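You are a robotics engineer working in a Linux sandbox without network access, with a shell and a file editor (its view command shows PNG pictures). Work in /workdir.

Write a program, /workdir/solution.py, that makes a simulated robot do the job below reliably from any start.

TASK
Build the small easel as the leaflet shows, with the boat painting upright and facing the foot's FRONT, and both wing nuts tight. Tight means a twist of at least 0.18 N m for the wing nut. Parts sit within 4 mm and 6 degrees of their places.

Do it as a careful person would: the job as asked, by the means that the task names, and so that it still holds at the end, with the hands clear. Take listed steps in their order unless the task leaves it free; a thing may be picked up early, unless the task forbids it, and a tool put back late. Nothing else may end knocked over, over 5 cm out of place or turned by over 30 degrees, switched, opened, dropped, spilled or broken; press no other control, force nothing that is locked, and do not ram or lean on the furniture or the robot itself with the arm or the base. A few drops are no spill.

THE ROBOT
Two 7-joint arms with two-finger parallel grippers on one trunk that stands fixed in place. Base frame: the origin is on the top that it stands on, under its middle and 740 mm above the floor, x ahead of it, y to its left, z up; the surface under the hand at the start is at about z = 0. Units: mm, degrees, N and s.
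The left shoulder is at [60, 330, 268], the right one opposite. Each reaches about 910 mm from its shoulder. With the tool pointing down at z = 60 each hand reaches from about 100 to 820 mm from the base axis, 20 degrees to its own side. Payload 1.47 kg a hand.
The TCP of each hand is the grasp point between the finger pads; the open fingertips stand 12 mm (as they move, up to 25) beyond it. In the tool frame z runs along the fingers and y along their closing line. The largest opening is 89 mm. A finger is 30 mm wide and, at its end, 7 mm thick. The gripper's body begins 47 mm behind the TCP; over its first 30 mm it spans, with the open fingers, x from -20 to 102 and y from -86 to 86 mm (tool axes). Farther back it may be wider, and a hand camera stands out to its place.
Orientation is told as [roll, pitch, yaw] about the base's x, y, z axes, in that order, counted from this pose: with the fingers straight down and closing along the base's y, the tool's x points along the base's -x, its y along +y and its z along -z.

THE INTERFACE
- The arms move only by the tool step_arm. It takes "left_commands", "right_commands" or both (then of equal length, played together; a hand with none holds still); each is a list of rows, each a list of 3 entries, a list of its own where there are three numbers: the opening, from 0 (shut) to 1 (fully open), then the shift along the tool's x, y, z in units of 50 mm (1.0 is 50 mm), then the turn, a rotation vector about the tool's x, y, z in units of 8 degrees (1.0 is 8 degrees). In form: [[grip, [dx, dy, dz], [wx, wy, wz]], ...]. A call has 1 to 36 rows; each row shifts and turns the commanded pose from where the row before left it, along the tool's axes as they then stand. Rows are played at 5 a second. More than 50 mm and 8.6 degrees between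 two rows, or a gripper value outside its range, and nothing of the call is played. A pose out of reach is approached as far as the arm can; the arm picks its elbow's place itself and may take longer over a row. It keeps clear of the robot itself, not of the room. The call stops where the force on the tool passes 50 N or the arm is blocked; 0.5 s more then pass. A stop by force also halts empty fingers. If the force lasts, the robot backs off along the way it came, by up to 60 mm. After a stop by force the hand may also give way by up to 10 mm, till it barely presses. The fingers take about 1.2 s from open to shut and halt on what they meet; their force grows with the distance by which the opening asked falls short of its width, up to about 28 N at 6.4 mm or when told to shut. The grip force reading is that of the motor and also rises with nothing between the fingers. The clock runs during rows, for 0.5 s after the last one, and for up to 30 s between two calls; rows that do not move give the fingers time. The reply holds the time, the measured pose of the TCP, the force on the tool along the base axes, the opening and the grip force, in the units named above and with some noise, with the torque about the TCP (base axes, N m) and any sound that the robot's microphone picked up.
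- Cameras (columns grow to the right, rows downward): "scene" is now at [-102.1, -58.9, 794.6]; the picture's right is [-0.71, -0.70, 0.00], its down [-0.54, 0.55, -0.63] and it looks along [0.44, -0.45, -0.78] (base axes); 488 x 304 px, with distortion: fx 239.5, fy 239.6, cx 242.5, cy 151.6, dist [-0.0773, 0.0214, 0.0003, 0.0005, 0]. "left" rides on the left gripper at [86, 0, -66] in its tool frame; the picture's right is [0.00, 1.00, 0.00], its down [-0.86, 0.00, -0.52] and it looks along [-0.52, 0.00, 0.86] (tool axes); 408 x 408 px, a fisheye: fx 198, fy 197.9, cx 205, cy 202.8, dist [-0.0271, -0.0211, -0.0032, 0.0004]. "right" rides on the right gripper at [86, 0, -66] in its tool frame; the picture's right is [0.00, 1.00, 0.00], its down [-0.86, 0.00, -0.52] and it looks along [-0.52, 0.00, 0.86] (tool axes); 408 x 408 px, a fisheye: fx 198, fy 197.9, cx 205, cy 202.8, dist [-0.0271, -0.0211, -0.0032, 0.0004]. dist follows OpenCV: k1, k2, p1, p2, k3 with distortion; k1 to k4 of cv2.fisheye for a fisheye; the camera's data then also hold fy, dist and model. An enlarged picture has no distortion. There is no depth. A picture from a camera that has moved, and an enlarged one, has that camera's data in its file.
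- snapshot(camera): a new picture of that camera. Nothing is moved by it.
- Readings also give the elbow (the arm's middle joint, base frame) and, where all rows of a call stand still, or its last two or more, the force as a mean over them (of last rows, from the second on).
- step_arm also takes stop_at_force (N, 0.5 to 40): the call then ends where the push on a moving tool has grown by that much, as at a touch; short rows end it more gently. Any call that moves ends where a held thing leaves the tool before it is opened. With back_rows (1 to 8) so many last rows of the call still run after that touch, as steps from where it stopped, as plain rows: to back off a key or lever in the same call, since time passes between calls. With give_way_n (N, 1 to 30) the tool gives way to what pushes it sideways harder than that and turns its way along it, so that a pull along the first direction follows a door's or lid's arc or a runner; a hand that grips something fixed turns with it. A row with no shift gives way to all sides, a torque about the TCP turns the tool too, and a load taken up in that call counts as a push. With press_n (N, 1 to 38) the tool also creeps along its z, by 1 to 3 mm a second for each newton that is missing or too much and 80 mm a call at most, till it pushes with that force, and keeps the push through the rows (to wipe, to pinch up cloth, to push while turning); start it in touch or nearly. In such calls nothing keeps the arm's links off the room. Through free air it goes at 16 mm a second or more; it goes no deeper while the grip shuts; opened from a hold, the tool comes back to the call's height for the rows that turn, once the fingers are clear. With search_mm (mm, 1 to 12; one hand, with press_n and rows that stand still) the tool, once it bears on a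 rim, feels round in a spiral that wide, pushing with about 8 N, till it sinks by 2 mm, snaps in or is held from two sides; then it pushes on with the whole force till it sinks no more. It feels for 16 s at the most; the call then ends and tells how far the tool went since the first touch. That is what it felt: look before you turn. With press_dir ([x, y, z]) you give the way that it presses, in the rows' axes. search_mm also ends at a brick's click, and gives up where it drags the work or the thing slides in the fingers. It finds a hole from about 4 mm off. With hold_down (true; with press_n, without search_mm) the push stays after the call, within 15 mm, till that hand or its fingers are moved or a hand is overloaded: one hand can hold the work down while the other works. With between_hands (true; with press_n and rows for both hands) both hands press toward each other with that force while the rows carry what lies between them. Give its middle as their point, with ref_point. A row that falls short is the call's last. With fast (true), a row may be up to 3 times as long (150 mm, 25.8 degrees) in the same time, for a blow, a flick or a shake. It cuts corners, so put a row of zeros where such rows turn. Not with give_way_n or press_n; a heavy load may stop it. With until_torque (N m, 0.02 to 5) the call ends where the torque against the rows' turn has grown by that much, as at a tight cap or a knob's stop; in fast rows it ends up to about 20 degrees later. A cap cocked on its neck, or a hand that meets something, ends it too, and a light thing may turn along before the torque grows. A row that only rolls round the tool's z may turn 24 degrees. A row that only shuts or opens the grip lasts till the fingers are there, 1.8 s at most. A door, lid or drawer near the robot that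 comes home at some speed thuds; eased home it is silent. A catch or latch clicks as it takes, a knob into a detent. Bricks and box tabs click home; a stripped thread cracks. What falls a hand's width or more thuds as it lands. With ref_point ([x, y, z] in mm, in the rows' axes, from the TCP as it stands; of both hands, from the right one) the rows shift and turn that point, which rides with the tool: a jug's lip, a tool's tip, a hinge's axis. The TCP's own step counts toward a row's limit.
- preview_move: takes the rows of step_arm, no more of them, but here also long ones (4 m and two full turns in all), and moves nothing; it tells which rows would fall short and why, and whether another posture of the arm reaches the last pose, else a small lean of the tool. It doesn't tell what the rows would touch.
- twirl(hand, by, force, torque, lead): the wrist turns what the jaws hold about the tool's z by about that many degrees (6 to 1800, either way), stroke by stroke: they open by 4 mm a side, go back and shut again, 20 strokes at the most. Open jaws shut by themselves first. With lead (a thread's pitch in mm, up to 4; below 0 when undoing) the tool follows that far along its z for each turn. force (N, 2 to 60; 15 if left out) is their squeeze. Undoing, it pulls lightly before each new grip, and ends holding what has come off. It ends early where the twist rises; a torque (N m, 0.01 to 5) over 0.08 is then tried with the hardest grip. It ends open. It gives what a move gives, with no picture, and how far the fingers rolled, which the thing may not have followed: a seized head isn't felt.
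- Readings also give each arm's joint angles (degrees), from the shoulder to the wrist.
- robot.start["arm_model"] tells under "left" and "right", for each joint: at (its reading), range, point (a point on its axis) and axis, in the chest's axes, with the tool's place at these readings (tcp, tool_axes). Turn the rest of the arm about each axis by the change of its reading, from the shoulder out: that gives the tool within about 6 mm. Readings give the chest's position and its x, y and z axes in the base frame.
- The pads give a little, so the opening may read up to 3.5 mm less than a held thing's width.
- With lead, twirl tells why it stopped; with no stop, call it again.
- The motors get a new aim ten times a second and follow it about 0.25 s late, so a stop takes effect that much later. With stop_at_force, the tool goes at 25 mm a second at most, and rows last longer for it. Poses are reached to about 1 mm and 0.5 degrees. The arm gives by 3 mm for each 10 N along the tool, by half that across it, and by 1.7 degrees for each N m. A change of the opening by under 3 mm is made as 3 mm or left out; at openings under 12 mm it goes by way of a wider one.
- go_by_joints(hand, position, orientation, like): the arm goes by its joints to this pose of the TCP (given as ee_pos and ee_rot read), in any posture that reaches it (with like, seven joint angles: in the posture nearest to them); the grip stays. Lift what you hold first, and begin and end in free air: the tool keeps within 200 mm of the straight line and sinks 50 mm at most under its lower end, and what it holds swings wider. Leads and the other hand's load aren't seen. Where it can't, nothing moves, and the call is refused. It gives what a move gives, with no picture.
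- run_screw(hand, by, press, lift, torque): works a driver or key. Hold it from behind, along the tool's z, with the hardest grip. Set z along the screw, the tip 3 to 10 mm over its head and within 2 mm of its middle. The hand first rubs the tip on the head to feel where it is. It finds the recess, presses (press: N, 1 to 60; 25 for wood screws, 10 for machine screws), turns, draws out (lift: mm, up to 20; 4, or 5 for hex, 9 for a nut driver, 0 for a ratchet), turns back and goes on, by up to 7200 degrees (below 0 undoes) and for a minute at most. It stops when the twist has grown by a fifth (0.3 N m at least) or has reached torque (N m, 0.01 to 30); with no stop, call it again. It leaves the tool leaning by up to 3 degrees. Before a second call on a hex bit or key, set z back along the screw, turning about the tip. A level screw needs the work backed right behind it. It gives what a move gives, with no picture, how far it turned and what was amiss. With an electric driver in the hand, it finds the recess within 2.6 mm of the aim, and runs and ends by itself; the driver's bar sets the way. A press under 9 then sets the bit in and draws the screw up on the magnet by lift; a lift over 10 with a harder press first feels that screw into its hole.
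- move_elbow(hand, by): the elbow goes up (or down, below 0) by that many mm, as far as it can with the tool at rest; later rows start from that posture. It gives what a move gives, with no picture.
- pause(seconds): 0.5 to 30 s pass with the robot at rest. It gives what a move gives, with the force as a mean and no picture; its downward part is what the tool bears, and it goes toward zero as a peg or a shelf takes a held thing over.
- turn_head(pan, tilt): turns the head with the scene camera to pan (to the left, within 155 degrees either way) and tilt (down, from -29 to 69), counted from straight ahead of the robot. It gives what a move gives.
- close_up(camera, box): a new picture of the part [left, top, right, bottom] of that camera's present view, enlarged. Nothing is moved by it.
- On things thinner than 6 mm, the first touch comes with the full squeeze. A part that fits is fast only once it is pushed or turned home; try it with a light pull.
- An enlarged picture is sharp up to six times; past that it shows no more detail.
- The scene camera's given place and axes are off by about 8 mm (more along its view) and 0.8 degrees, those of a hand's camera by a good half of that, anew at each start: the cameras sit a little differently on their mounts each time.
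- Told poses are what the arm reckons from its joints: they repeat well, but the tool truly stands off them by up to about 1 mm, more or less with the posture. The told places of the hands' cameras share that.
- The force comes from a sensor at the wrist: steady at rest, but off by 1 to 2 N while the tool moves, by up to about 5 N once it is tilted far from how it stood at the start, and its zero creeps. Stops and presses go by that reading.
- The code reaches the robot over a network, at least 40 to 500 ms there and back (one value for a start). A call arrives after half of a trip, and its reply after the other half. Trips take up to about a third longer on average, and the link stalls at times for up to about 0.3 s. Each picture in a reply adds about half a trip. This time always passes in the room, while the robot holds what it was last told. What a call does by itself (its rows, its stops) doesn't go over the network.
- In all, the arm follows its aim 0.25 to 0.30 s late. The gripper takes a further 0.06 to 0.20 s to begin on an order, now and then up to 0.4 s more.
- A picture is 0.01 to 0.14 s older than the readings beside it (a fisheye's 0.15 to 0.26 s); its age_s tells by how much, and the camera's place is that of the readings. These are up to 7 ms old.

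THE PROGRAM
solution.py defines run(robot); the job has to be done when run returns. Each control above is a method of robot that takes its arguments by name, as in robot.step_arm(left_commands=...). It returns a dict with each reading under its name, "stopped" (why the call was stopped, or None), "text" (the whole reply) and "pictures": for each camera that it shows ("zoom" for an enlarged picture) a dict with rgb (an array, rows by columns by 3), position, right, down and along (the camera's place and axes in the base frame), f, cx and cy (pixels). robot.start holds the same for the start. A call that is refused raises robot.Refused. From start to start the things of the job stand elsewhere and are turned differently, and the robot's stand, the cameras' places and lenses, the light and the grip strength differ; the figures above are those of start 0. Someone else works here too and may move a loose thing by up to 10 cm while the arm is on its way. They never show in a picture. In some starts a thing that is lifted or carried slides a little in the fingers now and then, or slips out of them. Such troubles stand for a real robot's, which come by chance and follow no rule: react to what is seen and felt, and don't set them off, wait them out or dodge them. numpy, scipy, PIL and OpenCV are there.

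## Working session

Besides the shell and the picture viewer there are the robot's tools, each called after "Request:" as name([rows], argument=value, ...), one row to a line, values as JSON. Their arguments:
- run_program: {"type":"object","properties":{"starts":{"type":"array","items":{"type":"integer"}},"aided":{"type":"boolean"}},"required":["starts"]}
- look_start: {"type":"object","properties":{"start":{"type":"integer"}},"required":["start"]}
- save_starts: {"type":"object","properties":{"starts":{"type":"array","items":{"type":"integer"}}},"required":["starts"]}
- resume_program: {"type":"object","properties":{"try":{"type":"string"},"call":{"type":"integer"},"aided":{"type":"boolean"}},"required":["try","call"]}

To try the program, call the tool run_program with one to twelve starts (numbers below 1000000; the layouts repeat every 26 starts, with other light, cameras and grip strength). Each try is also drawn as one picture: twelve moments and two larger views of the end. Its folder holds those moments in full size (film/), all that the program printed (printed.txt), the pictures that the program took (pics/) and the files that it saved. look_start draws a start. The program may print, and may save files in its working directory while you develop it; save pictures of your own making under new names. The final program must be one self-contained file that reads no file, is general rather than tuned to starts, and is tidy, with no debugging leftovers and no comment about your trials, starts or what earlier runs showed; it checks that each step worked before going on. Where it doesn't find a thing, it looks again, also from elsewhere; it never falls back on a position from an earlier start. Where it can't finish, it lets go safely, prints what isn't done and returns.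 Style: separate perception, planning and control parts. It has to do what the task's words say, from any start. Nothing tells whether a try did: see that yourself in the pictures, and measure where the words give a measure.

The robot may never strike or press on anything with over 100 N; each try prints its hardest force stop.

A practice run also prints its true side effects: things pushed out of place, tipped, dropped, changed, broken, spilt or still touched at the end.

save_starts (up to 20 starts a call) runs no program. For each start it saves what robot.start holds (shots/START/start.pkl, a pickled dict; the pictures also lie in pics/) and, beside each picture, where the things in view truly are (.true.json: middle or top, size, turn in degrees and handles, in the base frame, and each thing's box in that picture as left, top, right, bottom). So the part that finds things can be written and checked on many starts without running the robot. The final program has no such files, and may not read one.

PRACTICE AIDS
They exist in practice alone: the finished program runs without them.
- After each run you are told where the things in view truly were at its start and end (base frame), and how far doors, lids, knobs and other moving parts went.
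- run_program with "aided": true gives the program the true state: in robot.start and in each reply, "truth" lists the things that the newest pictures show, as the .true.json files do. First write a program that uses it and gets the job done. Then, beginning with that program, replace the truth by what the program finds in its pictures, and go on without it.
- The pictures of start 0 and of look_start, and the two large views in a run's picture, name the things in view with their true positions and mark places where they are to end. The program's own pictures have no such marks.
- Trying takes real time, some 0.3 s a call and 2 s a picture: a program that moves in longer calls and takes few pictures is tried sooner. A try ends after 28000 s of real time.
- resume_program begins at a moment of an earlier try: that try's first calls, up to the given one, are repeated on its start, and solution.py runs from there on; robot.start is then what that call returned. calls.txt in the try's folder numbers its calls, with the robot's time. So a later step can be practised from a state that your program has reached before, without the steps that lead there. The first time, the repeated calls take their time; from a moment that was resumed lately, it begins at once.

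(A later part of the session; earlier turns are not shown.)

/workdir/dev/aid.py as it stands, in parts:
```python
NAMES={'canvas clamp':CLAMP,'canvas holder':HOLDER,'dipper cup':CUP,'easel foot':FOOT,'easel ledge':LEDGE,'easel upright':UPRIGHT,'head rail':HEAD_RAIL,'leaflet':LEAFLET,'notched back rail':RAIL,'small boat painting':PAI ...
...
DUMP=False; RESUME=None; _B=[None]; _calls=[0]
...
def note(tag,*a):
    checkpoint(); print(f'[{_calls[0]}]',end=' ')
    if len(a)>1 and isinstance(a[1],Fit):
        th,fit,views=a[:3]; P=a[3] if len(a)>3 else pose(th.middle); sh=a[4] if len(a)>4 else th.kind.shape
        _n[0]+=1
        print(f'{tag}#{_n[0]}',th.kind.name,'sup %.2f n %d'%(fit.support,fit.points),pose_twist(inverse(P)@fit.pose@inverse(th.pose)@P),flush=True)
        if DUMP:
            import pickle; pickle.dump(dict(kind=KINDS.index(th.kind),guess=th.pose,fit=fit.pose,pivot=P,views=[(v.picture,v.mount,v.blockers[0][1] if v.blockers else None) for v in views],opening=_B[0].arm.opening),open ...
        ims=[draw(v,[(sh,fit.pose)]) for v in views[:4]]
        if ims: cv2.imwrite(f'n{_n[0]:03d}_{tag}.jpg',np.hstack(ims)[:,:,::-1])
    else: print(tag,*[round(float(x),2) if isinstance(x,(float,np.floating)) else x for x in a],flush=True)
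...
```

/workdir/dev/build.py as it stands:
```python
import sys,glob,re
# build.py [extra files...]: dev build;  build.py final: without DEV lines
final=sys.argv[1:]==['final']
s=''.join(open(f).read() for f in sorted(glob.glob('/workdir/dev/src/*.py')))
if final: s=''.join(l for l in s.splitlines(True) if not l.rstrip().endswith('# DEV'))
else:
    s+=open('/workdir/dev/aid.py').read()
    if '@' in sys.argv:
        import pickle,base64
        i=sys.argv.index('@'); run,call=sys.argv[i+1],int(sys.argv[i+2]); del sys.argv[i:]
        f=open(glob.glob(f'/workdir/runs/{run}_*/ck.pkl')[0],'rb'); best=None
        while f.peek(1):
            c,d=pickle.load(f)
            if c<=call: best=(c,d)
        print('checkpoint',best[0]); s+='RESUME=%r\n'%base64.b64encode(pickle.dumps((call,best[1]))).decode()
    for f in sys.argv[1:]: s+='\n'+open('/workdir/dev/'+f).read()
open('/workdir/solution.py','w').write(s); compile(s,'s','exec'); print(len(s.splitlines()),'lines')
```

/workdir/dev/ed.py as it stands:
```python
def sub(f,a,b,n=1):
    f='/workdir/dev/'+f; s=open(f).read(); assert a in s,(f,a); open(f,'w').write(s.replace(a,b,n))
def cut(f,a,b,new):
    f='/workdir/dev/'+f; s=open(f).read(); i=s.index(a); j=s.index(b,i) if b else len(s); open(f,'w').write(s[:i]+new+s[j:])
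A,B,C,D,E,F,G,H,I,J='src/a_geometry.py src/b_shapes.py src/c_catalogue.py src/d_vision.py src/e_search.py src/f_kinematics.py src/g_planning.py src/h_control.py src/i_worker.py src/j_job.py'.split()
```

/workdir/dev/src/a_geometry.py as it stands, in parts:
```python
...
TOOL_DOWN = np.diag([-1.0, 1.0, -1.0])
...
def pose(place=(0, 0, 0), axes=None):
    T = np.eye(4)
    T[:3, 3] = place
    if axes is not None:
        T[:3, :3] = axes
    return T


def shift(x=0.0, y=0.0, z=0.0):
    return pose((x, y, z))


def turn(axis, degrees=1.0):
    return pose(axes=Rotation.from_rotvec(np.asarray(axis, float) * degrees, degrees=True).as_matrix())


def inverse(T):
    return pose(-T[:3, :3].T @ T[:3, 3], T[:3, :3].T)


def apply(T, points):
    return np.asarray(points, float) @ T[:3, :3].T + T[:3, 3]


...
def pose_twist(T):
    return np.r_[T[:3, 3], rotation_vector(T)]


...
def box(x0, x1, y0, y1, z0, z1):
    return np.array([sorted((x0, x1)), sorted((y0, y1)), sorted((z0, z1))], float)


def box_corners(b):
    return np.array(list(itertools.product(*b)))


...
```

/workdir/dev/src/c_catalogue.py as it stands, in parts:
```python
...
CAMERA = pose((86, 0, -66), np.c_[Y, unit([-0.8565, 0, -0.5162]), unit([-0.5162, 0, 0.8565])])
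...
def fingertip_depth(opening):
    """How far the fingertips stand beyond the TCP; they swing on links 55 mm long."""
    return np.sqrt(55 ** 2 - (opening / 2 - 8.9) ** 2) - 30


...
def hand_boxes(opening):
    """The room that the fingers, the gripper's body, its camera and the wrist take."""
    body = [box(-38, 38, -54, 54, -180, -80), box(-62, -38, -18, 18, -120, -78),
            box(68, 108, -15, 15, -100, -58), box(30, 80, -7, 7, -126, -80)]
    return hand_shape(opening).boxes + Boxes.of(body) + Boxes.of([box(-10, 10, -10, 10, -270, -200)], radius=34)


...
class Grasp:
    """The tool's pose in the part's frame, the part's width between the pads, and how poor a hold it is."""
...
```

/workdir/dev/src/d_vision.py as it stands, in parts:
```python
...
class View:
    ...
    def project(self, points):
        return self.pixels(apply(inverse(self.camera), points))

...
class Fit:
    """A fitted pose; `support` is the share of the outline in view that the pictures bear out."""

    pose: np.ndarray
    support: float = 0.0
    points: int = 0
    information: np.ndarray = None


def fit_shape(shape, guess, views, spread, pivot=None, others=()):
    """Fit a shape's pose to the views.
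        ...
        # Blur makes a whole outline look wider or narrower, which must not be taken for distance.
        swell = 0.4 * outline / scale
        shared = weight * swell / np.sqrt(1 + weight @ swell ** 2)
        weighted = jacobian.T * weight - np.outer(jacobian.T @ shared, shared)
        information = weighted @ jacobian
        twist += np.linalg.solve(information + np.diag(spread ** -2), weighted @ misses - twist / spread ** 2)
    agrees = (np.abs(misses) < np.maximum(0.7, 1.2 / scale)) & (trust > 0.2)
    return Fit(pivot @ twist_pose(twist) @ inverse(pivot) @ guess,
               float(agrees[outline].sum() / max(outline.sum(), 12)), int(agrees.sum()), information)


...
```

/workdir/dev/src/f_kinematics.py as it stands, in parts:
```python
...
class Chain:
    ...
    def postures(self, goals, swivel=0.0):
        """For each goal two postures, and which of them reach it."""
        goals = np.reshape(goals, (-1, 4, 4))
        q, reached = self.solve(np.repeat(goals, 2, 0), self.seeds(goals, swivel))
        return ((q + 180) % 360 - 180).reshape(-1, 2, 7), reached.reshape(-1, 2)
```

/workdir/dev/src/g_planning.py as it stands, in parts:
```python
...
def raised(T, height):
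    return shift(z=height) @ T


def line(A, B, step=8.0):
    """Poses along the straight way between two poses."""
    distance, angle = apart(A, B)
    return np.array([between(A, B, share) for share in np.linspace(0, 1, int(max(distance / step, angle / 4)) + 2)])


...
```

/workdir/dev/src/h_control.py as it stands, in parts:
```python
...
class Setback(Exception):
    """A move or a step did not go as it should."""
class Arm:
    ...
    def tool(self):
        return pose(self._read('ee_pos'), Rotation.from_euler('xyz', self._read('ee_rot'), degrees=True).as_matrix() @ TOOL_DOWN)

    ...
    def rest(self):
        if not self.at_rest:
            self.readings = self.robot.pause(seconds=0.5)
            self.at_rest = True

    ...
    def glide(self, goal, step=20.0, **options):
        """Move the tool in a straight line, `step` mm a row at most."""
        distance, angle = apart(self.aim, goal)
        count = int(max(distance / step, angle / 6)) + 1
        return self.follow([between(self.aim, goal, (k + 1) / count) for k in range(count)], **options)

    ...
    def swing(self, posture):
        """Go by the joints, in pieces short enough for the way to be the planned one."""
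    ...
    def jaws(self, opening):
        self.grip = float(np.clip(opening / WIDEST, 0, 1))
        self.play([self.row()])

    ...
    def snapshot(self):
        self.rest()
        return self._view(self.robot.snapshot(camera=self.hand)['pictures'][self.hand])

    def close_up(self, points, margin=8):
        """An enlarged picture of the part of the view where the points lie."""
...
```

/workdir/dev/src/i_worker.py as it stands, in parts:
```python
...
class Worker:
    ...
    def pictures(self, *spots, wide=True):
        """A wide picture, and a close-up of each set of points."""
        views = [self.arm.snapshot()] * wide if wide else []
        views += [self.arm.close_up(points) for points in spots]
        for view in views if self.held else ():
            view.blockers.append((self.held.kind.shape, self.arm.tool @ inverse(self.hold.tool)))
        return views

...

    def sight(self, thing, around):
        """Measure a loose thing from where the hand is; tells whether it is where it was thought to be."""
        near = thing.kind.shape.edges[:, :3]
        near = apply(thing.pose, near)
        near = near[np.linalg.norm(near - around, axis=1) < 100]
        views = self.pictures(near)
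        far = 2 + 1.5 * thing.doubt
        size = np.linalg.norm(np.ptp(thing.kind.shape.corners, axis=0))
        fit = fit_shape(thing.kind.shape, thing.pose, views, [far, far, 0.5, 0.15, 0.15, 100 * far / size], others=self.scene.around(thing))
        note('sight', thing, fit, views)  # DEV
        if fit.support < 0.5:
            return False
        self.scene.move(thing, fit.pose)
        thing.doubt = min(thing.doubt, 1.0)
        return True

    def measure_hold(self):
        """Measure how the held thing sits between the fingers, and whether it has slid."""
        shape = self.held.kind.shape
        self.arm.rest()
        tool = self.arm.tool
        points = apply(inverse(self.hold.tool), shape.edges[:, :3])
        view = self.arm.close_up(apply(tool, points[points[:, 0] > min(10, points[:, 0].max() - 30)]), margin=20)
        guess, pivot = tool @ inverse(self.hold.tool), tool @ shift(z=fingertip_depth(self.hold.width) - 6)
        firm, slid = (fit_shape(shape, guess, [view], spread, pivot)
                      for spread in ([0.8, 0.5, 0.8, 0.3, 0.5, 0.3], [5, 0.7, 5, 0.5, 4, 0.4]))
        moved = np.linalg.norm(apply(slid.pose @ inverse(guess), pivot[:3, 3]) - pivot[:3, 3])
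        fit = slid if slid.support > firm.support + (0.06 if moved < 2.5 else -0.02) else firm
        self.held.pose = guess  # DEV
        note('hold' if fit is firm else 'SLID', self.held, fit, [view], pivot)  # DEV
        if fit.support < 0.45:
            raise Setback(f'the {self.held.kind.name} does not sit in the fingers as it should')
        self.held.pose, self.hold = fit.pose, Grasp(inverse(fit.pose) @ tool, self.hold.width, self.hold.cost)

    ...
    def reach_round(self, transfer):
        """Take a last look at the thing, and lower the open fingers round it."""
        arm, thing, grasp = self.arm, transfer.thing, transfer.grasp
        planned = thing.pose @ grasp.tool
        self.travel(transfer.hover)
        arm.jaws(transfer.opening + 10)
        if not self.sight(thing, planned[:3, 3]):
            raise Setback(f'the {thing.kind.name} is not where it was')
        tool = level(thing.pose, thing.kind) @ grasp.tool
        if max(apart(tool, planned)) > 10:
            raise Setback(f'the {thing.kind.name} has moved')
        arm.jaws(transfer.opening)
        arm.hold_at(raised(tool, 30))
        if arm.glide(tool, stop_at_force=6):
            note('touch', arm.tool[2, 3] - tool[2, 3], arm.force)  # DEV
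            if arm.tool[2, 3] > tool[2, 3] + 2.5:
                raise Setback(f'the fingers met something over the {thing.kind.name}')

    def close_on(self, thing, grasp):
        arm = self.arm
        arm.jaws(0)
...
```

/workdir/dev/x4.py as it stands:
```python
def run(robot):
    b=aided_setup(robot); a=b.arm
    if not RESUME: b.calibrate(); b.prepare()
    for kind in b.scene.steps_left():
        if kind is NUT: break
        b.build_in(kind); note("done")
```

Request:
run_program(starts=[12], aided=true)

```text
start 12: the program crashed; ended at 179 s after 120 calls; force stops 0; side effects: ez post0 is still touched; picture: runs/024_start12/film.png
truly, at the start (base frame, mm): easel foot middle [586.0, -256.0, 22.0], turned 125.0 degrees; notched back rail middle [418.0, -46.0, 13.0], turned -119.0 degrees; easel upright middle [672.0, -379.0, 7.0], turned 133.0 degrees; dipper cup middle [158.0, -9.0, 16.0], turned -117.0 degrees; easel upright middle [757.0, -376.0, 7.0], turned 137.0 degrees; dipper cup middle [417.0, -337.0, 16.0], turned -33.0 degrees; easel ledge middle [783.0, -507.0, 11.0], turned -112.0 degrees; small boat painting middle [333.0, -175.0, 68.0], turned 150.0 degrees; canvas clamp middle [494.0, -91.0, 11.0], turned -142.0 degrees; head rail middle [738.0, -216.0, 6.0], turned 133.0 degrees; wing nut middle [408.0, 62.0, 9.0], turned -32.0 degrees; wing nut middle [265.0, -31.0, 9.0], turned -165.0 degrees; leaflet middle [401.0, -594.0, 133.0], turned 133.0 degrees; canvas holder middle [333.0, -175.0, 15.0], turned 150.0 degrees
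truly, at the end (base frame, mm): easel foot middle [585.0, -254.0, 22.0], turned 125.0 degrees; notched back rail middle [539.0, -285.0, 17.0], turned 125.0 degrees; easel upright middle [613.0, -431.0, 7.0], turned 132.0 degrees; dipper cup middle [158.0, -9.0, 16.0], turned -117.0 degrees; easel upright middle [757.0, -376.0, 7.0], turned 137.0 degrees; dipper cup middle [417.0, -337.0, 16.0], turned -33.0 degrees; easel ledge middle [761.0, -500.0, 11.0], turned -117.0 degrees; small boat painting middle [333.0, -175.0, 68.0], turned 150.0 degrees; canvas clamp middle [225.0, 100.0, 11.0], turned 180.0 degrees; head rail middle [738.0, -216.0, 6.0], turned 133.0 degrees; wing nut middle [408.0, 62.0, 9.0], turned -32.0 degrees; wing nut middle [265.0, -31.0, 9.0], turned -165.0 degrees; leaflet middle [401.0, -594.0, 133.0], turned 133.0 degrees; canvas holder middle [333.0, -175.0, 15.0], turned 150.0 degrees
14 things
calib 7 [-2.94  0.1  -6.91  0.08 -0.21 -0.12 -0.1   1.01 -0.18  0.03  0.01 -0.14] [0.2 0.1 0.3 0.2 0.2 0.2 0.3] [0.92, 0.95, 0.95, 0.95, 0.98, 0.91, 0.94]
[35] move ledge True 3.43 [-14.  56.   0.  69.  -9.  26.  16.]
[41] sight#1 ledge sup 0.88 n 546 [ 0.76  0.6  -0.25 -0.   -0.   -0.24]
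[47] pulled None [ 0.8 -0.1  2.1] 88.8
[52] sight#2 ledge sup 0.98 n 537 [ 3.2   4.82 -0.07  0.   -0.01 -0.08]
[52] move canvas clamp False 0.26 [ 29.  17.   0. 122.  -0.  42.  -9.]
[58] sight#3 canvas clamp sup 1.00 n 363 [-0.29  1.06 -0.11  0.03 -0.03 -0.16]
[64] closed 46.0 [-0.1  0.3  0.3] [ 0.33  0.71 -0.25 -0.    0.06 -0.06]
[69] hold#4 canvas clamp sup 1.00 n 91 [-0.71 -0.49  0.15  0.    0.12  0.06]
[73] put [ 0.42 -0.69 -0.36 -0.2   0.12 -0.06] [-0.3  0.   0.1]
[75] plan back rail 0.0 0.28 38 [ 38.  10.   0. 130.  -0.  39. -23.] [  5.  15.   0. 125.   0.  41.  60.]
[80] sight#5 back rail sup 0.95 n 194 [-1.1   0.23 -0.19  0.01 -0.01 -0.51]
[86] closed 16.0 [ 0.1 -0.3  0. ] [-0.23 -0.56 -0.8   0.1  -0.22 -0.11]
[98] socket#6 foot sup 1.00 n 429 [-0.01  0.    0.25  0.07  0.05  0.03]
[100] SLID#7 back rail sup 0.98 n 52 [ 1.6  -0.3   2.42 -0.04 -1.27  0.19]
[105] down [ 0.77  0.1   0.28 -0.26 -0.17 -0.08] [0.  0.2 1.3] [0.04 0.07 0.01] True
[106] hold#8 back rail sup 0.98 n 50 [-1.44  0.11  0.21  0.01  0.01 -0.01]
[108] done
[108] plan upright 0 2.42 42 [ -10.   29.    0.  109.   58.   33. -100.] [ -7.   7.   0. 131.  98.  34.  53.]
[114] sight#9 upright sup 0.98 n 332 [ 0.17  1.3  -0.    0.   -0.    0.13]
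[120] closed 27.9 [0.1 0.7 2.4] [ 0.5  -0.4   0.04 -0.13 -0.    0.19]
Traceback (most recent call last):
  File "solution.py", line 1847, in run
    b.build_in(kind); note("done")
    ~~~~~~~~~~^^^^^^
  File "solution.py", line 1729, in build_in
    self.take(transfer)
    ~~~~~~~~~^^^^^^^^^^
  File "solution.py", line 1594, in take
    self.close_on(transfer.thing, transfer.grasp)
    ~~~~~~~~~~~~~^^^^^^^^^^^^^^^^^^^^^^^^^^^^^^^^
  File "solution.py", line 1590, in close_on
    self.check_hold()
    ~~~~~~~~~~~~~~~^^
  File "solution.py", line 1562, in check_hold
    raise Setback(f'the {self.held.kind.name} is not between the fingers')
<run_path>.Setback: the upright is not between the fingers
```

```bash
cd /workdir/runs/024_start12; tail -16 calls.txt | cut -c1-220; ls film pics | tail -30
```

```text
105 157.3 s pause
106 157.6 s close_up
107 159.1 s step_arm
108 160.4 s step_arm
109 163.8 s go_by_joints
110 166.3 s go_by_joints
111 167.7 s step_arm
112 168.9 s pause
113 169.2 s snapshot
114 169.5 s close_up
115 171.1 s step_arm
116 172.5 s step_arm
117 173.7 s pause
118 175.7 s step_arm
119 177.3 s step_arm
120 178.5 s pause
061_right.json
061_right.png
063_zoom.json
063_zoom.png
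069_right.json
069_right.png
070_zoom.json
070_zoom.png
084_zoom.json
084_zoom.png
097_right.json
097_right.png
098_zoom.json
098_zoom.png
112_zoom.json
112_zoom.png
113_zoom.json
113_zoom.png
117_zoom.json
117_zoom.png
118_zoom.json
118_zoom.png
121_zoom.json
121_zoom.png
128_zoom.json
128_zoom.png
137_right.json
137_right.png
138_zoom.json
138_zoom.png
```

View /workdir/runs/024_start12/n009_sight.jpg

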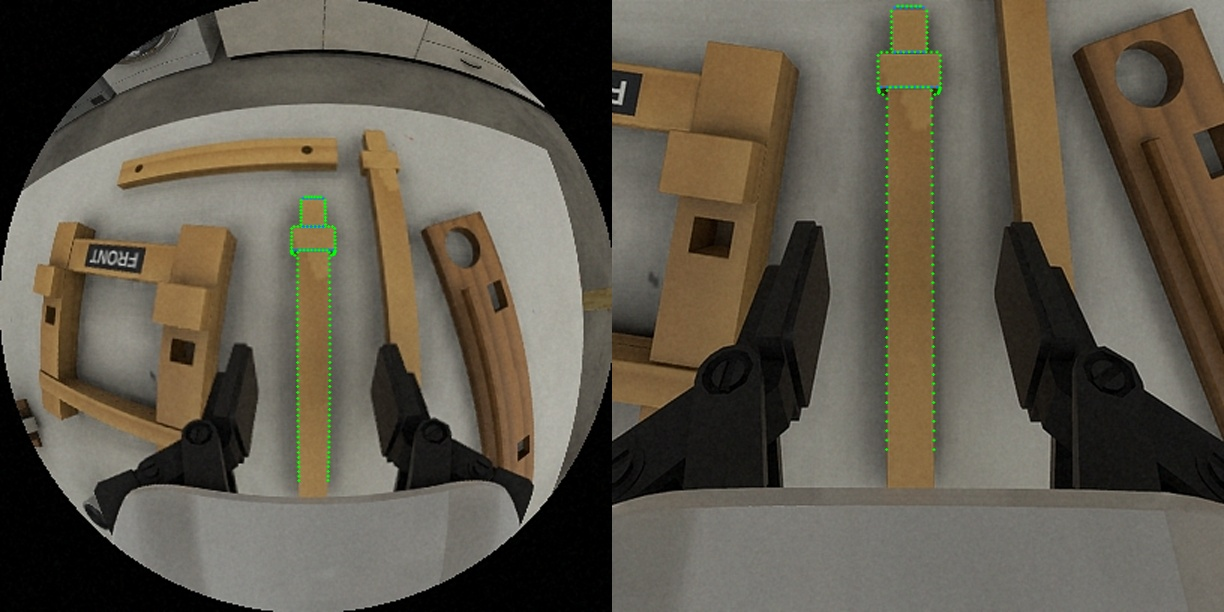

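View /workdir/runs/024_start12/film.png

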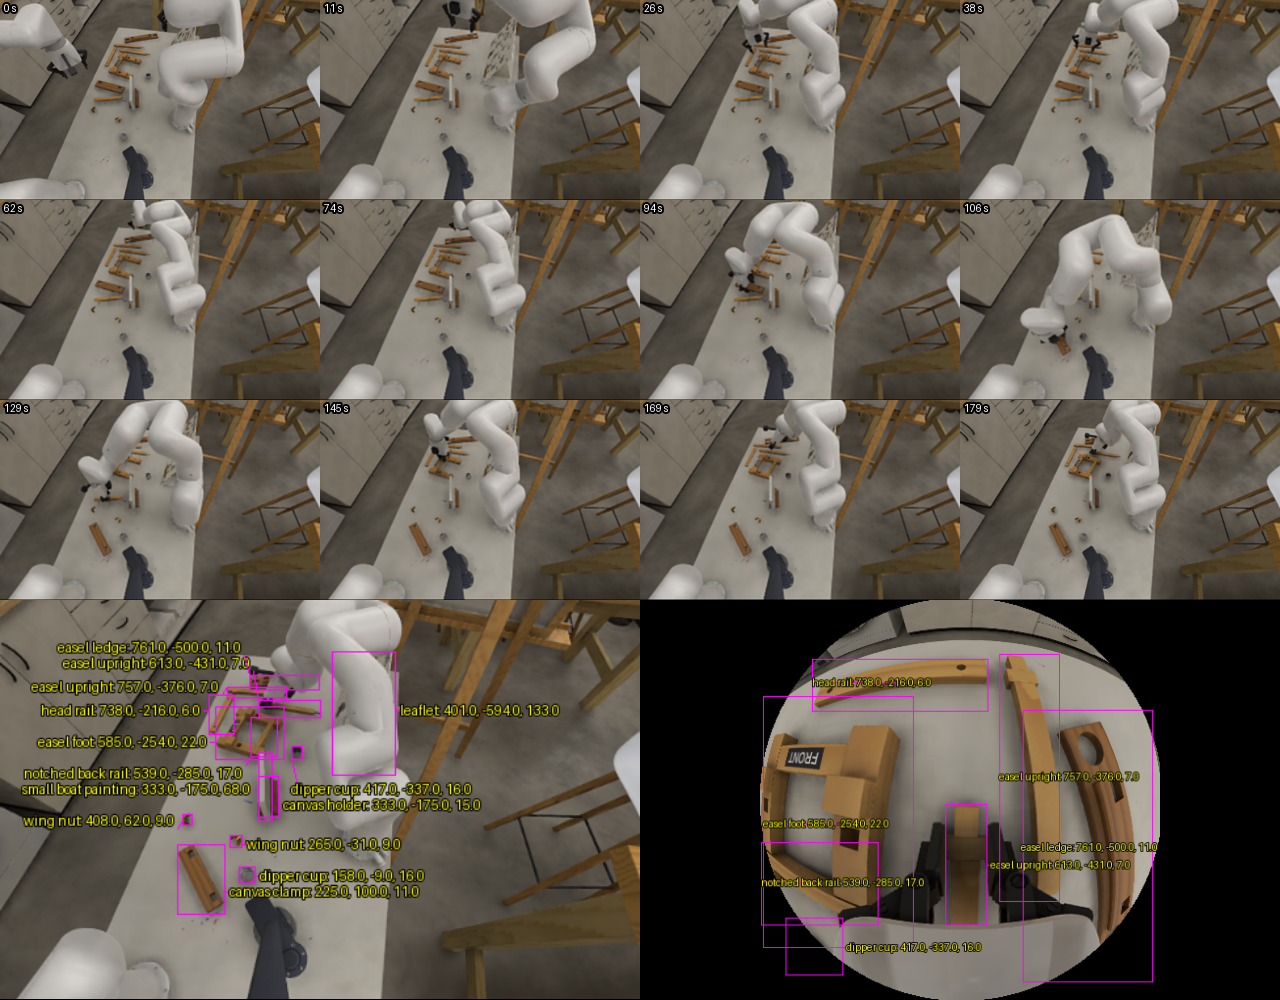

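```bash
cd /workdir/dev; python - <<'EOF'
from ed import *
sub(I,'''                raise Setback(f'the fingers met something over the {thing.kind.name}')
''','''                raise Setback(f'the fingers met something over the {thing.kind.name}')
        if not self.sight(thing, tool[:3, 3], wide=False):
            raise Setback(f'the {thing.kind.name} has gone from between the fingers')
''')
sub(I,'def sight(self, thing, around):','def sight(self, thing, around, wide=True):')
sub(I,'views = self.pictures(near)','views = self.pictures(near, wide=wide)')
sub(I,'[self.arm.snapshot()] * wide if wide else []','[self.arm.snapshot()] if wide else []')
cut(I,'        guess, pivot = tool @ inverse','        self.held.pose = guess','''        guess, pivot = tool @ inverse(self.hold.tool), tool @ shift(z=fingertip_depth(self.hold.width) - 6)
        pivot = pivot @ turn(Y, np.degrees(np.arctan2(-tool[2, 0], -tool[2, 2])))
        fits = [fit_shape(shape, guess, [view], spread, pivot) for spread in
                ([0.6, 0.5, 0.6, 0.3, 0.4, 0.3], [0.7, 0.6, 5, 0.4, 4, 0.3], [6, 0.7, 6, 0.5, 6, 0.5])]
        print('   ', [(round(f.support, 2), round(f.merit, 3), pose_twist(inverse(pivot) @ f.pose @ inverse(guess) @ pivot)[::2].round(1).tolist()) for f in fits])  # DEV
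        fit = fits[np.argmax([fit.merit - margin for fit, margin in zip(fits, (0, 0.04, 0.1))])]
''')
sub(I,"'hold' if fit is firm else 'SLID'","'hold' if fit is fits[0] else 'SLID'")
sub(I,"Grasp(inverse(fit.pose) @ tool, self.hold.width, self.hold.cost)","replace(self.hold, tool=inverse(fit.pose) @ tool)")
sub(D,'''`support` is the share of the outline in view that the pictures bear out."""''','''`support` is the share of the outline in view that the pictures bear out, `merit` how sharply."""''')
sub(D,'''    points: int = 0
''','''    merit: float = 0.0
    points: int = 0
''')
sub(D,'''               float(agrees[outline].sum() / max(outline.sum(), 12)), int(agrees.sum()), information)''','''               agrees[outline].sum() / max(outline.sum(), 12), np.mean(trust / (1 + (2 * misses / noise) ** 2)),
               int(agrees.sum()), information)''')
s=open('aid.py').read()
s=s.replace("        if DUMP:\n","        if tag in('hold','SLID') and DUMP:\n            for t in _B[0].arm.readings.get('truth',[]):\n                if NAMES.get(t['name']) is th.kind and np.linalg.norm(t['centre']-th.middle)<20: print('    truth-fit',(t['centre']-apply(fit.pose,th.kind.shape.middle))@P[:3,:3])\n        if DUMP:\n")
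open('aid.py','w').write(s)
EOF
sed -i '1i DUMP=True' x4.py; python build.py x4.py
```

```text
1856 lines
```

Request:
run_program(starts=[2], aided=true)

```text
start 2: the program crashed; ended at 204 s after 161 calls; force stops 0; side effects: none; picture: runs/025_start2/film.png
truly, at the start (base frame, mm): easel foot middle [462.0, -218.0, 22.0], turned 146.0 degrees; notched back rail middle [445.0, 101.0, 13.0], turned 134.0 degrees; easel upright middle [643.0, -253.0, 7.0], turned 130.0 degrees; dipper cup middle [236.0, 176.0, 16.0], turned 131.0 degrees; easel upright middle [669.0, -309.0, 7.0], turned 133.0 degrees; dipper cup middle [128.0, -48.0, 16.0], turned -88.0 degrees; easel ledge middle [679.0, -408.0, 11.0], turned -138.0 degrees; small boat painting middle [233.0, -158.0, 68.0], turned 159.0 degrees; canvas clamp middle [364.0, -23.0, 11.0], turned -161.0 degrees; head rail middle [162.0, 51.0, 6.0], turned 145.0 degrees; wing nut middle [308.0, 71.0, 11.0], turned 171.0 degrees; wing nut middle [279.0, 121.0, 11.0], turned -142.0 degrees; leaflet middle [387.0, -536.0, 133.0], turned 142.0 degrees; canvas holder middle [233.0, -158.0, 15.0], turned 159.0 degrees
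truly, at the end (base frame, mm): easel foot middle [462.0, -219.0, 22.0], turned 146.0 degrees; notched back rail middle [431.0, -264.0, 17.0], turned 146.0 degrees; easel upright middle [524.0, -251.0, 125.0], turned -34.0 degrees; dipper cup middle [236.0, 176.0, 16.0], turned 131.0 degrees; easel upright middle [409.0, -172.0, 125.0], turned 146.0 degrees; dipper cup middle [128.0, -48.0, 16.0], turned -88.0 degrees; easel ledge middle [476.0, -197.0, 218.0], turned 146.0 degrees; small boat painting middle [233.0, -158.0, 68.0], turned 159.0 degrees; canvas clamp middle [364.0, -23.0, 11.0], turned -161.0 degrees; head rail middle [162.0, 51.0, 6.0], turned 145.0 degrees; wing nut middle [308.0, 71.0, 11.0], turned 171.0 degrees; wing nut middle [279.0, 121.0, 11.0], turned -142.0 degrees; canvas holder middle [233.0, -158.0, 15.0], turned 159.0 degrees; leaflet middle [387.0, -536.0, 133.0], turned 142.0 degrees
-0.02  0.03] True
    [(np.float64(0.62), np.float64(0.43), [0.2, 0.5, 0.1]), (np.float64(0.57), np.float64(0.455), [-0.0, 4.5, 0.0]), (np.float64(0.56), np.float64(0.463), [-0.5, 4.6, 0.2])]
[105] hold#10 upright sup 0.62 n 78 [ 0.17  0.25  0.51 -0.11  0.15 -0.01]
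    truth-fit [-0.22  0.32 -1.54]
[107] done
[107] plan upright 0 1.95 42 [  6.  23.   0. 119.  69.  20. -96.] [-10.  -4.   0. 145.  82.  49.  50.]
[114] sight#11 upright sup 0.97 n 322 [-0.04  0.77 -0.02 -0.    0.   -0.32]
[120] sight#12 upright sup 0.95 n 141 [-0.16  0.36 -0.02 -0.    0.   -0.07]
[122] closed 20.0 [-0.1  0.1  0.2] [-0.03  0.67  0.11 -0.16 -0.09  0.09]
[133] socket#13 foot sup 0.82 n 567 [ 0.09  0.4   0.06  0.05  0.07 -0.17]
    [(np.float64(0.95), np.float64(0.705), [0.4, 1.5, 0.2]), (np.float64(1.0), np.float64(0.759), [0.0, 3.2, -1.0]), (np.float64(1.0), np.float64(0.75), [0.1, 3.2, -1.1])]
[135] SLID#14 upright sup 1.00 n 126 [ 0.01  0.12  3.24  0.02 -0.96 -0.  ]
    truth-fit [ 0.27 -0.2  -1.16]
[140] down [ 0.72  0.9  -0.26  0.06 -0.14  0.03] [0.3 0.5 0.5] [ 0.05 -0.03 -0.02] True
    [(np.float64(0.78), np.float64(0.544), [0.1, 0.1, 0.1]), (np.float64(0.78), np.float64(0.583), [-0.0, -1.1, 2.5]), (np.float64(0.79), np.float64(0.603), [-1.2, -1.0, 3.1])]
[141] hold#15 upright sup 0.78 n 97 [ 0.12  0.05  0.08 -0.08  0.13  0.  ]
    truth-fit [-0.13  0.06 -1.24]
[143] done
[143] plan ledge 0.0 0.34 28 [ -6.  35.   0.  90.  -0.  54. -48.] [ 18.  -7.   0. 112.   0.  75.  52.]
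[149] sight#16 ledge sup 0.93 n 653 [ 0.01  0.11 -0.36  0.05 -0.05 -0.26]
[155] sight#17 ledge sup 0.85 n 245 [-0.02 -0.2  -0.09 -0.02  0.04  0.  ]
[157] closed 6.0 [-0.2 -0.3  0.3] [ 0.21  0.06 -0.36  0.08 -0.03 -0.06]
Traceback (most recent call last):
  File "solution.py", line 1856, in run
    b.build_in(kind); note("done")
    ~~~~~~~~~~^^^^^^
  File "solution.py", line 1735, in build_in
    self.travel(transfer.entry)
    ~~~~~~~~~~~^^^^^^^^^^^^^^^^
  File "solution.py", line 1481, in travel
    arm.swing(posture)
    ~~~~~~~~~^^^^^^^^^
  File "solution.py", line 1428, in swing
    raise Setback(f'the arm was stopped on its way: {stopped}')
<run_path>.Setback: the arm was stopped on its way: stopped (right hand): the held thing left the tool; the commanded pose is now the measured one
```

```bash
cd /workdir/runs/025_start2; tail -6 calls.txt | cut -c1-220; grep -v "^    " printed.txt | head -24 | cut -c1-150; grep -A1 "^    \[" printed.txt | sed 's/np.float64//g' | head -12 | cut -c1-170; cd /workdir/dev; python -c "
import cv2,glob
f=sorted(glob.glob('/workdir/runs/025_start2/film/*'));print(f)
im=cv2.imread('/workdir/runs/025_start2/film.png'); cv2.imwrite('m.png',im[600:])"
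```

```text
156 196.1 s step_arm
157 197.2 s pause
158 198.8 s step_arm
159 200.6 s go_by_joints
160 202.3 s go_by_joints
161 203.9 s go_by_joints
14 things
calib 7 [ 2.9   2.91 -7.31  0.21  0.21 -0.23  0.38 -0.06 -0.41  0.06 -0.04  0.06] [0.3 0.3 0.6 0.2 0.7 0.3 0.5] [np.float64(0.9), np.float64(0.93), np
[35] plan back rail 0.0 0.17 38 [ 48.  30.   0. 101.  -0.  49.  94.] [ 10.  -2.   0. 147.   0.  35.  44.]
[41] sight#1 back rail sup 0.98 n 199 [-0.72  0.5  -0.16 -0.01 -0.01 -0.06]
[47] sight#2 back rail sup 1.00 n 88 [-0.29  0.14 -0.11  0.01  0.01 -0.03]
[49] closed 16.0 [-0.3 -0.3  0.3] [ 0.59 -0.13  0.03 -0.1  -0.19 -0.18]
[62] socket#3 foot sup 1.00 n 441 [-0.18 -0.    0.03  0.1   0.09  0.03]
[64] hold#4 back rail sup 0.93 n 46 [ 0.22  0.2   0.15  0.02 -0.1   0.03]
[68] down [-0.28 -0.22  0.53 -0.12 -0.2  -0.13] [-0.3  0.   0.6] [0.   0.01 0.02] True
[69] SLID#5 back rail sup 0.96 n 49 [ 0.22  0.29  0.29  0.04 -0.89 -0.04]
[71] done
[71] plan upright 0 0.99 42 [ -2.  27.   0. 112.  61.  27. -97.] [ 37.  34.   0.  88. -17. 111. -18.]
[77] sight#6 upright sup 0.97 n 317 [ 0.1   0.55 -0.01 -0.    0.    0.46]
[83] sight#7 upright sup 0.91 n 131 [-0.62 -0.15  0.   -0.   -0.    0.03]
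[85] closed 20.0 [-0.5 -0.3  0.2] [ 0.62 -0.12  0.35 -0.03  0.1  -0.09]
[97] socket#8 foot sup 0.88 n 386 [ 0.02 -0.08 -0.43 -0.11 -0.04  0.08]
[99] SLID#9 upright sup 0.95 n 119 [-1.91 -0.16  6.81  0.02  0.15 -0.05]
[104] down [ 0.83  0.22 -0.14  0.15 -0.19 -0.07] [-0.5 -0.4  1.5] [-0.03 -0.02  0.03] True
[105] hold#10 upright sup 0.62 n 78 [ 0.17  0.25  0.51 -0.11  0.15 -0.01]
[107] done
[107] plan upright 0 1.95 42 [  6.  23.   0. 119.  69.  20. -96.] [-10.  -4.   0. 145.  82.  49.  50.]
[114] sight#11 upright sup 0.97 n 322 [-0.04  0.77 -0.02 -0.    0.   -0.32]
[120] sight#12 upright sup 0.95 n 141 [-0.16  0.36 -0.02 -0.    0.   -0.07]
[122] closed 20.0 [-0.1  0.1  0.2] [-0.03  0.67  0.11 -0.16 -0.09  0.09]
    [((0.93), (0.708), [0.2, 0.1, -0.1]), ((0.9), (0.726), [0.5, 0.0, -2.5]), ((0.88), (0.74), [0.7, 0.5, -1.7])]
[64] hold#4 back rail sup 0.93 n 46 [ 0.22  0.2   0.15  0.02 -0.1   0.03]
--
    [((0.98), (0.782), [-0.3, 0.1, -0.0]), ((0.96), (0.846), [0.2, 0.3, -0.9]), ((0.94), (0.846), [0.3, 0.3, -0.7])]
[69] SLID#5 back rail sup 0.96 n 49 [ 0.22  0.29  0.29  0.04 -0.89 -0.04]
--
    [((0.58), (0.265), [-0.1, 0.2, -0.0]), ((0.96), (0.645), [-0.1, 6.5, -0.5]), ((0.95), (0.729), [-1.9, 6.8, 0.2])]
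[99] SLID#9 upright sup 0.95 n 119 [-1.91 -0.16  6.81  0.02  0.15 -0.05]
--
    [((0.62), (0.43), [0.2, 0.5, 0.1]), ((0.57), (0.455), [-0.0, 4.5, 0.0]), ((0.56), (0.463), [-0.5, 4.6, 0.2])]
[105] hold#10 upright sup 0.62 n 78 [ 0.17  0.25  0.51 -0.11  0.15 -0.01]
--
['/workdir/runs/025_start2/film/00_0s.png', '/workdir/runs/025_start2/film/01_13s.png', '/workdir/runs/025_start2/film/02_30s.png', '/workdir/runs/025_start2/film/03_42s.png', '/workdir/runs/025_start2/film/04_64s.png', '/workdir/runs/025_start2/film/05_80s.png', '/workdir/runs/025_start2/film/06_97s.png', '/workdir/runs/025_start2/film/07_116s.png', '/workdir/runs/025_start2/film/08_138s.png', '/workdir/runs/025_start2/film/09_154s.png', '/workdir/runs/025_start2/film/10_182s.png', '/workdir/runs/025_start2/film/11_204s.png']
```

View /workdir/dev/m.png

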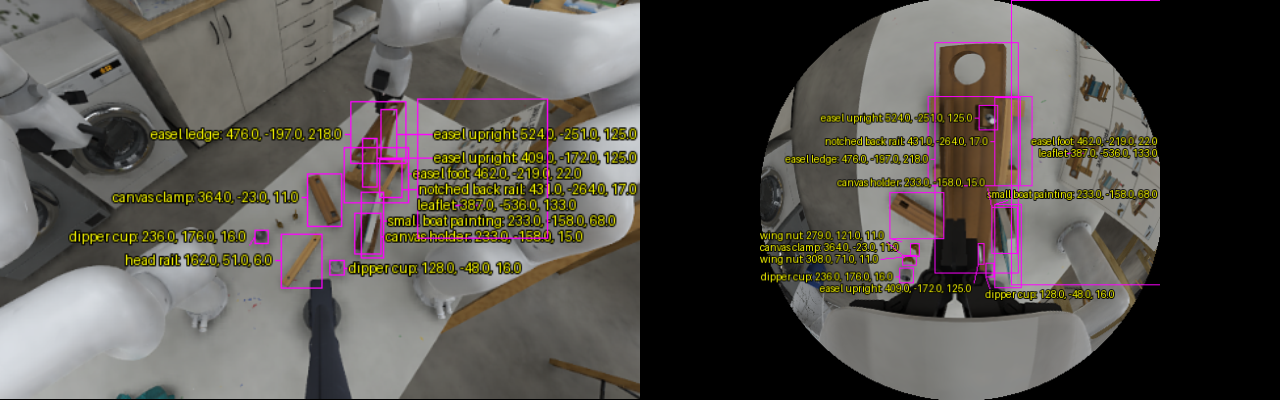

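```bash
cd /workdir/dev; cat > x5.py <<'EOF'
def run(robot):
    R=Arm(robot,'right'); L=Arm(robot,'left')
    L.glide(raised(L.tool,50)); L.swing(L.chain.postures(pose((280,480,380),TOOL_DOWN)@turn(Z,180))[0][0,0])
    R.readings=L.readings; R.glide(raised(R.tool,50))
    for yaw,lean in((-90,0),(-50,0),(0,0)):
        T=pose((430,-60,330),TOOL_DOWN)@turn(Z,-yaw)
        R.swing(R.chain.postures(T)[0][0,0]); R.jaws(54); R.rest()
        if yaw==-90:
            eye=pose((430,230,420),np.c_[-X,-Z,-Y])@inverse(CAMERA)
            q,ok=L.chain.postures(eye); print(q,ok); L.readings=R.readings; L.swing(q[0,0])
        L.at_rest=False
        pts=apply(R.tool,box_corners(box(20,110,-30,30,-140,-50)))
        v=L.close_up(pts); k=2; im=cv2.resize(v.rgb,None,fx=k,fy=k,interpolation=cv2.INTER_CUBIC)
        im=np.clip(255*(im/255.)**.55,0,255).astype(np.uint8)
        B=hand_boxes(54)
        for F,h in list(zip(B.frames,B.halves))[9:13]:
            c=box_corners(np.c_[-h,h]); p=v.project(apply(R.tool@F,c))*k
            for i in range(8):
                for j in (1,2,4):
                    if i<i^j: cv2.line(im,tuple(p[i].astype(int).tolist()),tuple(p[i^j].astype(int).tolist()),(0,255,0),1)
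        cv2.imwrite(f'h{yaw}.jpg',im[:,:,::-1]); print(R.tool[:3,0])
EOF
python build.py x5.py
```

```text
1870 lines
```

Request:
run_program(starts=[2], aided=true)

```text
start 2: the program ran to its end; ended at 32 s after 23 calls; force stops 0; side effects: none; picture: runs/026_start2/film.png
truly, at the start (base frame, mm): easel foot middle [462.0, -218.0, 22.0], turned 146.0 degrees; notched back rail middle [445.0, 101.0, 13.0], turned 134.0 degrees; easel upright middle [643.0, -253.0, 7.0], turned 130.0 degrees; dipper cup middle [236.0, 176.0, 16.0], turned 131.0 degrees; easel upright middle [669.0, -309.0, 7.0], turned 133.0 degrees; dipper cup middle [128.0, -48.0, 16.0], turned -88.0 degrees; easel ledge middle [679.0, -408.0, 11.0], turned -138.0 degrees; small boat painting middle [233.0, -158.0, 68.0], turned 159.0 degrees; canvas clamp middle [364.0, -23.0, 11.0], turned -161.0 degrees; head rail middle [162.0, 51.0, 6.0], turned 145.0 degrees; wing nut middle [308.0, 71.0, 11.0], turned 171.0 degrees; wing nut middle [279.0, 121.0, 11.0], turned -142.0 degrees; leaflet middle [387.0, -536.0, 133.0], turned 142.0 degrees; canvas holder middle [233.0, -158.0, 15.0], turned 159.0 degrees
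truly, at the end (base frame, mm): easel foot middle [462.0, -218.0, 22.0], turned 146.0 degrees; notched back rail middle [445.0, 101.0, 13.0], turned 134.0 degrees; easel upright middle [643.0, -253.0, 7.0], turned 130.0 degrees; dipper cup middle [236.0, 176.0, 16.0], turned 131.0 degrees; easel upright middle [669.0, -309.0, 7.0], turned 133.0 degrees; dipper cup middle [128.0, -48.0, 16.0], turned -88.0 degrees; easel ledge middle [679.0, -408.0, 11.0], turned -138.0 degrees; small boat painting middle [233.0, -158.0, 68.0], turned 159.0 degrees; canvas clamp middle [364.0, -23.0, 11.0], turned -161.0 degrees; head rail middle [162.0, 51.0, 6.0], turned 145.0 degrees; wing nut middle [308.0, 71.0, 11.0], turned 171.0 degrees; wing nut middle [279.0, 121.0, 11.0], turned -142.0 degrees; canvas holder middle [233.0, -158.0, 15.0], turned 159.0 degrees
[[[  -7.38    5.41    0.    142.69  101.94  119.75 -142.87]
  [   3.56   33.24    0.    125.32  -74.41 -117.44   24.27]]] [[ True  True]]
REFUSED [-21. -17.   0. 134.  51. 107. -89.] [  -7.    5.    0.  143.  102.  120. -143.]
[-0.  1.  0.]
[-0.64  0.77  0.  ]
[-1.  0.  0.]
```

```bash
cd /workdir/runs/026_start2; python -c "
import cv2,numpy as np
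cv2.imwrite('/workdir/dev/m.png',cv2.resize(np.hstack([cv2.imread(f'h{y}.jpg') for y in(-90,-50,0)]),None,fx=.7,fy=.7,interpolation=cv2.INTER_AREA))"
```

```text
(no output)
```

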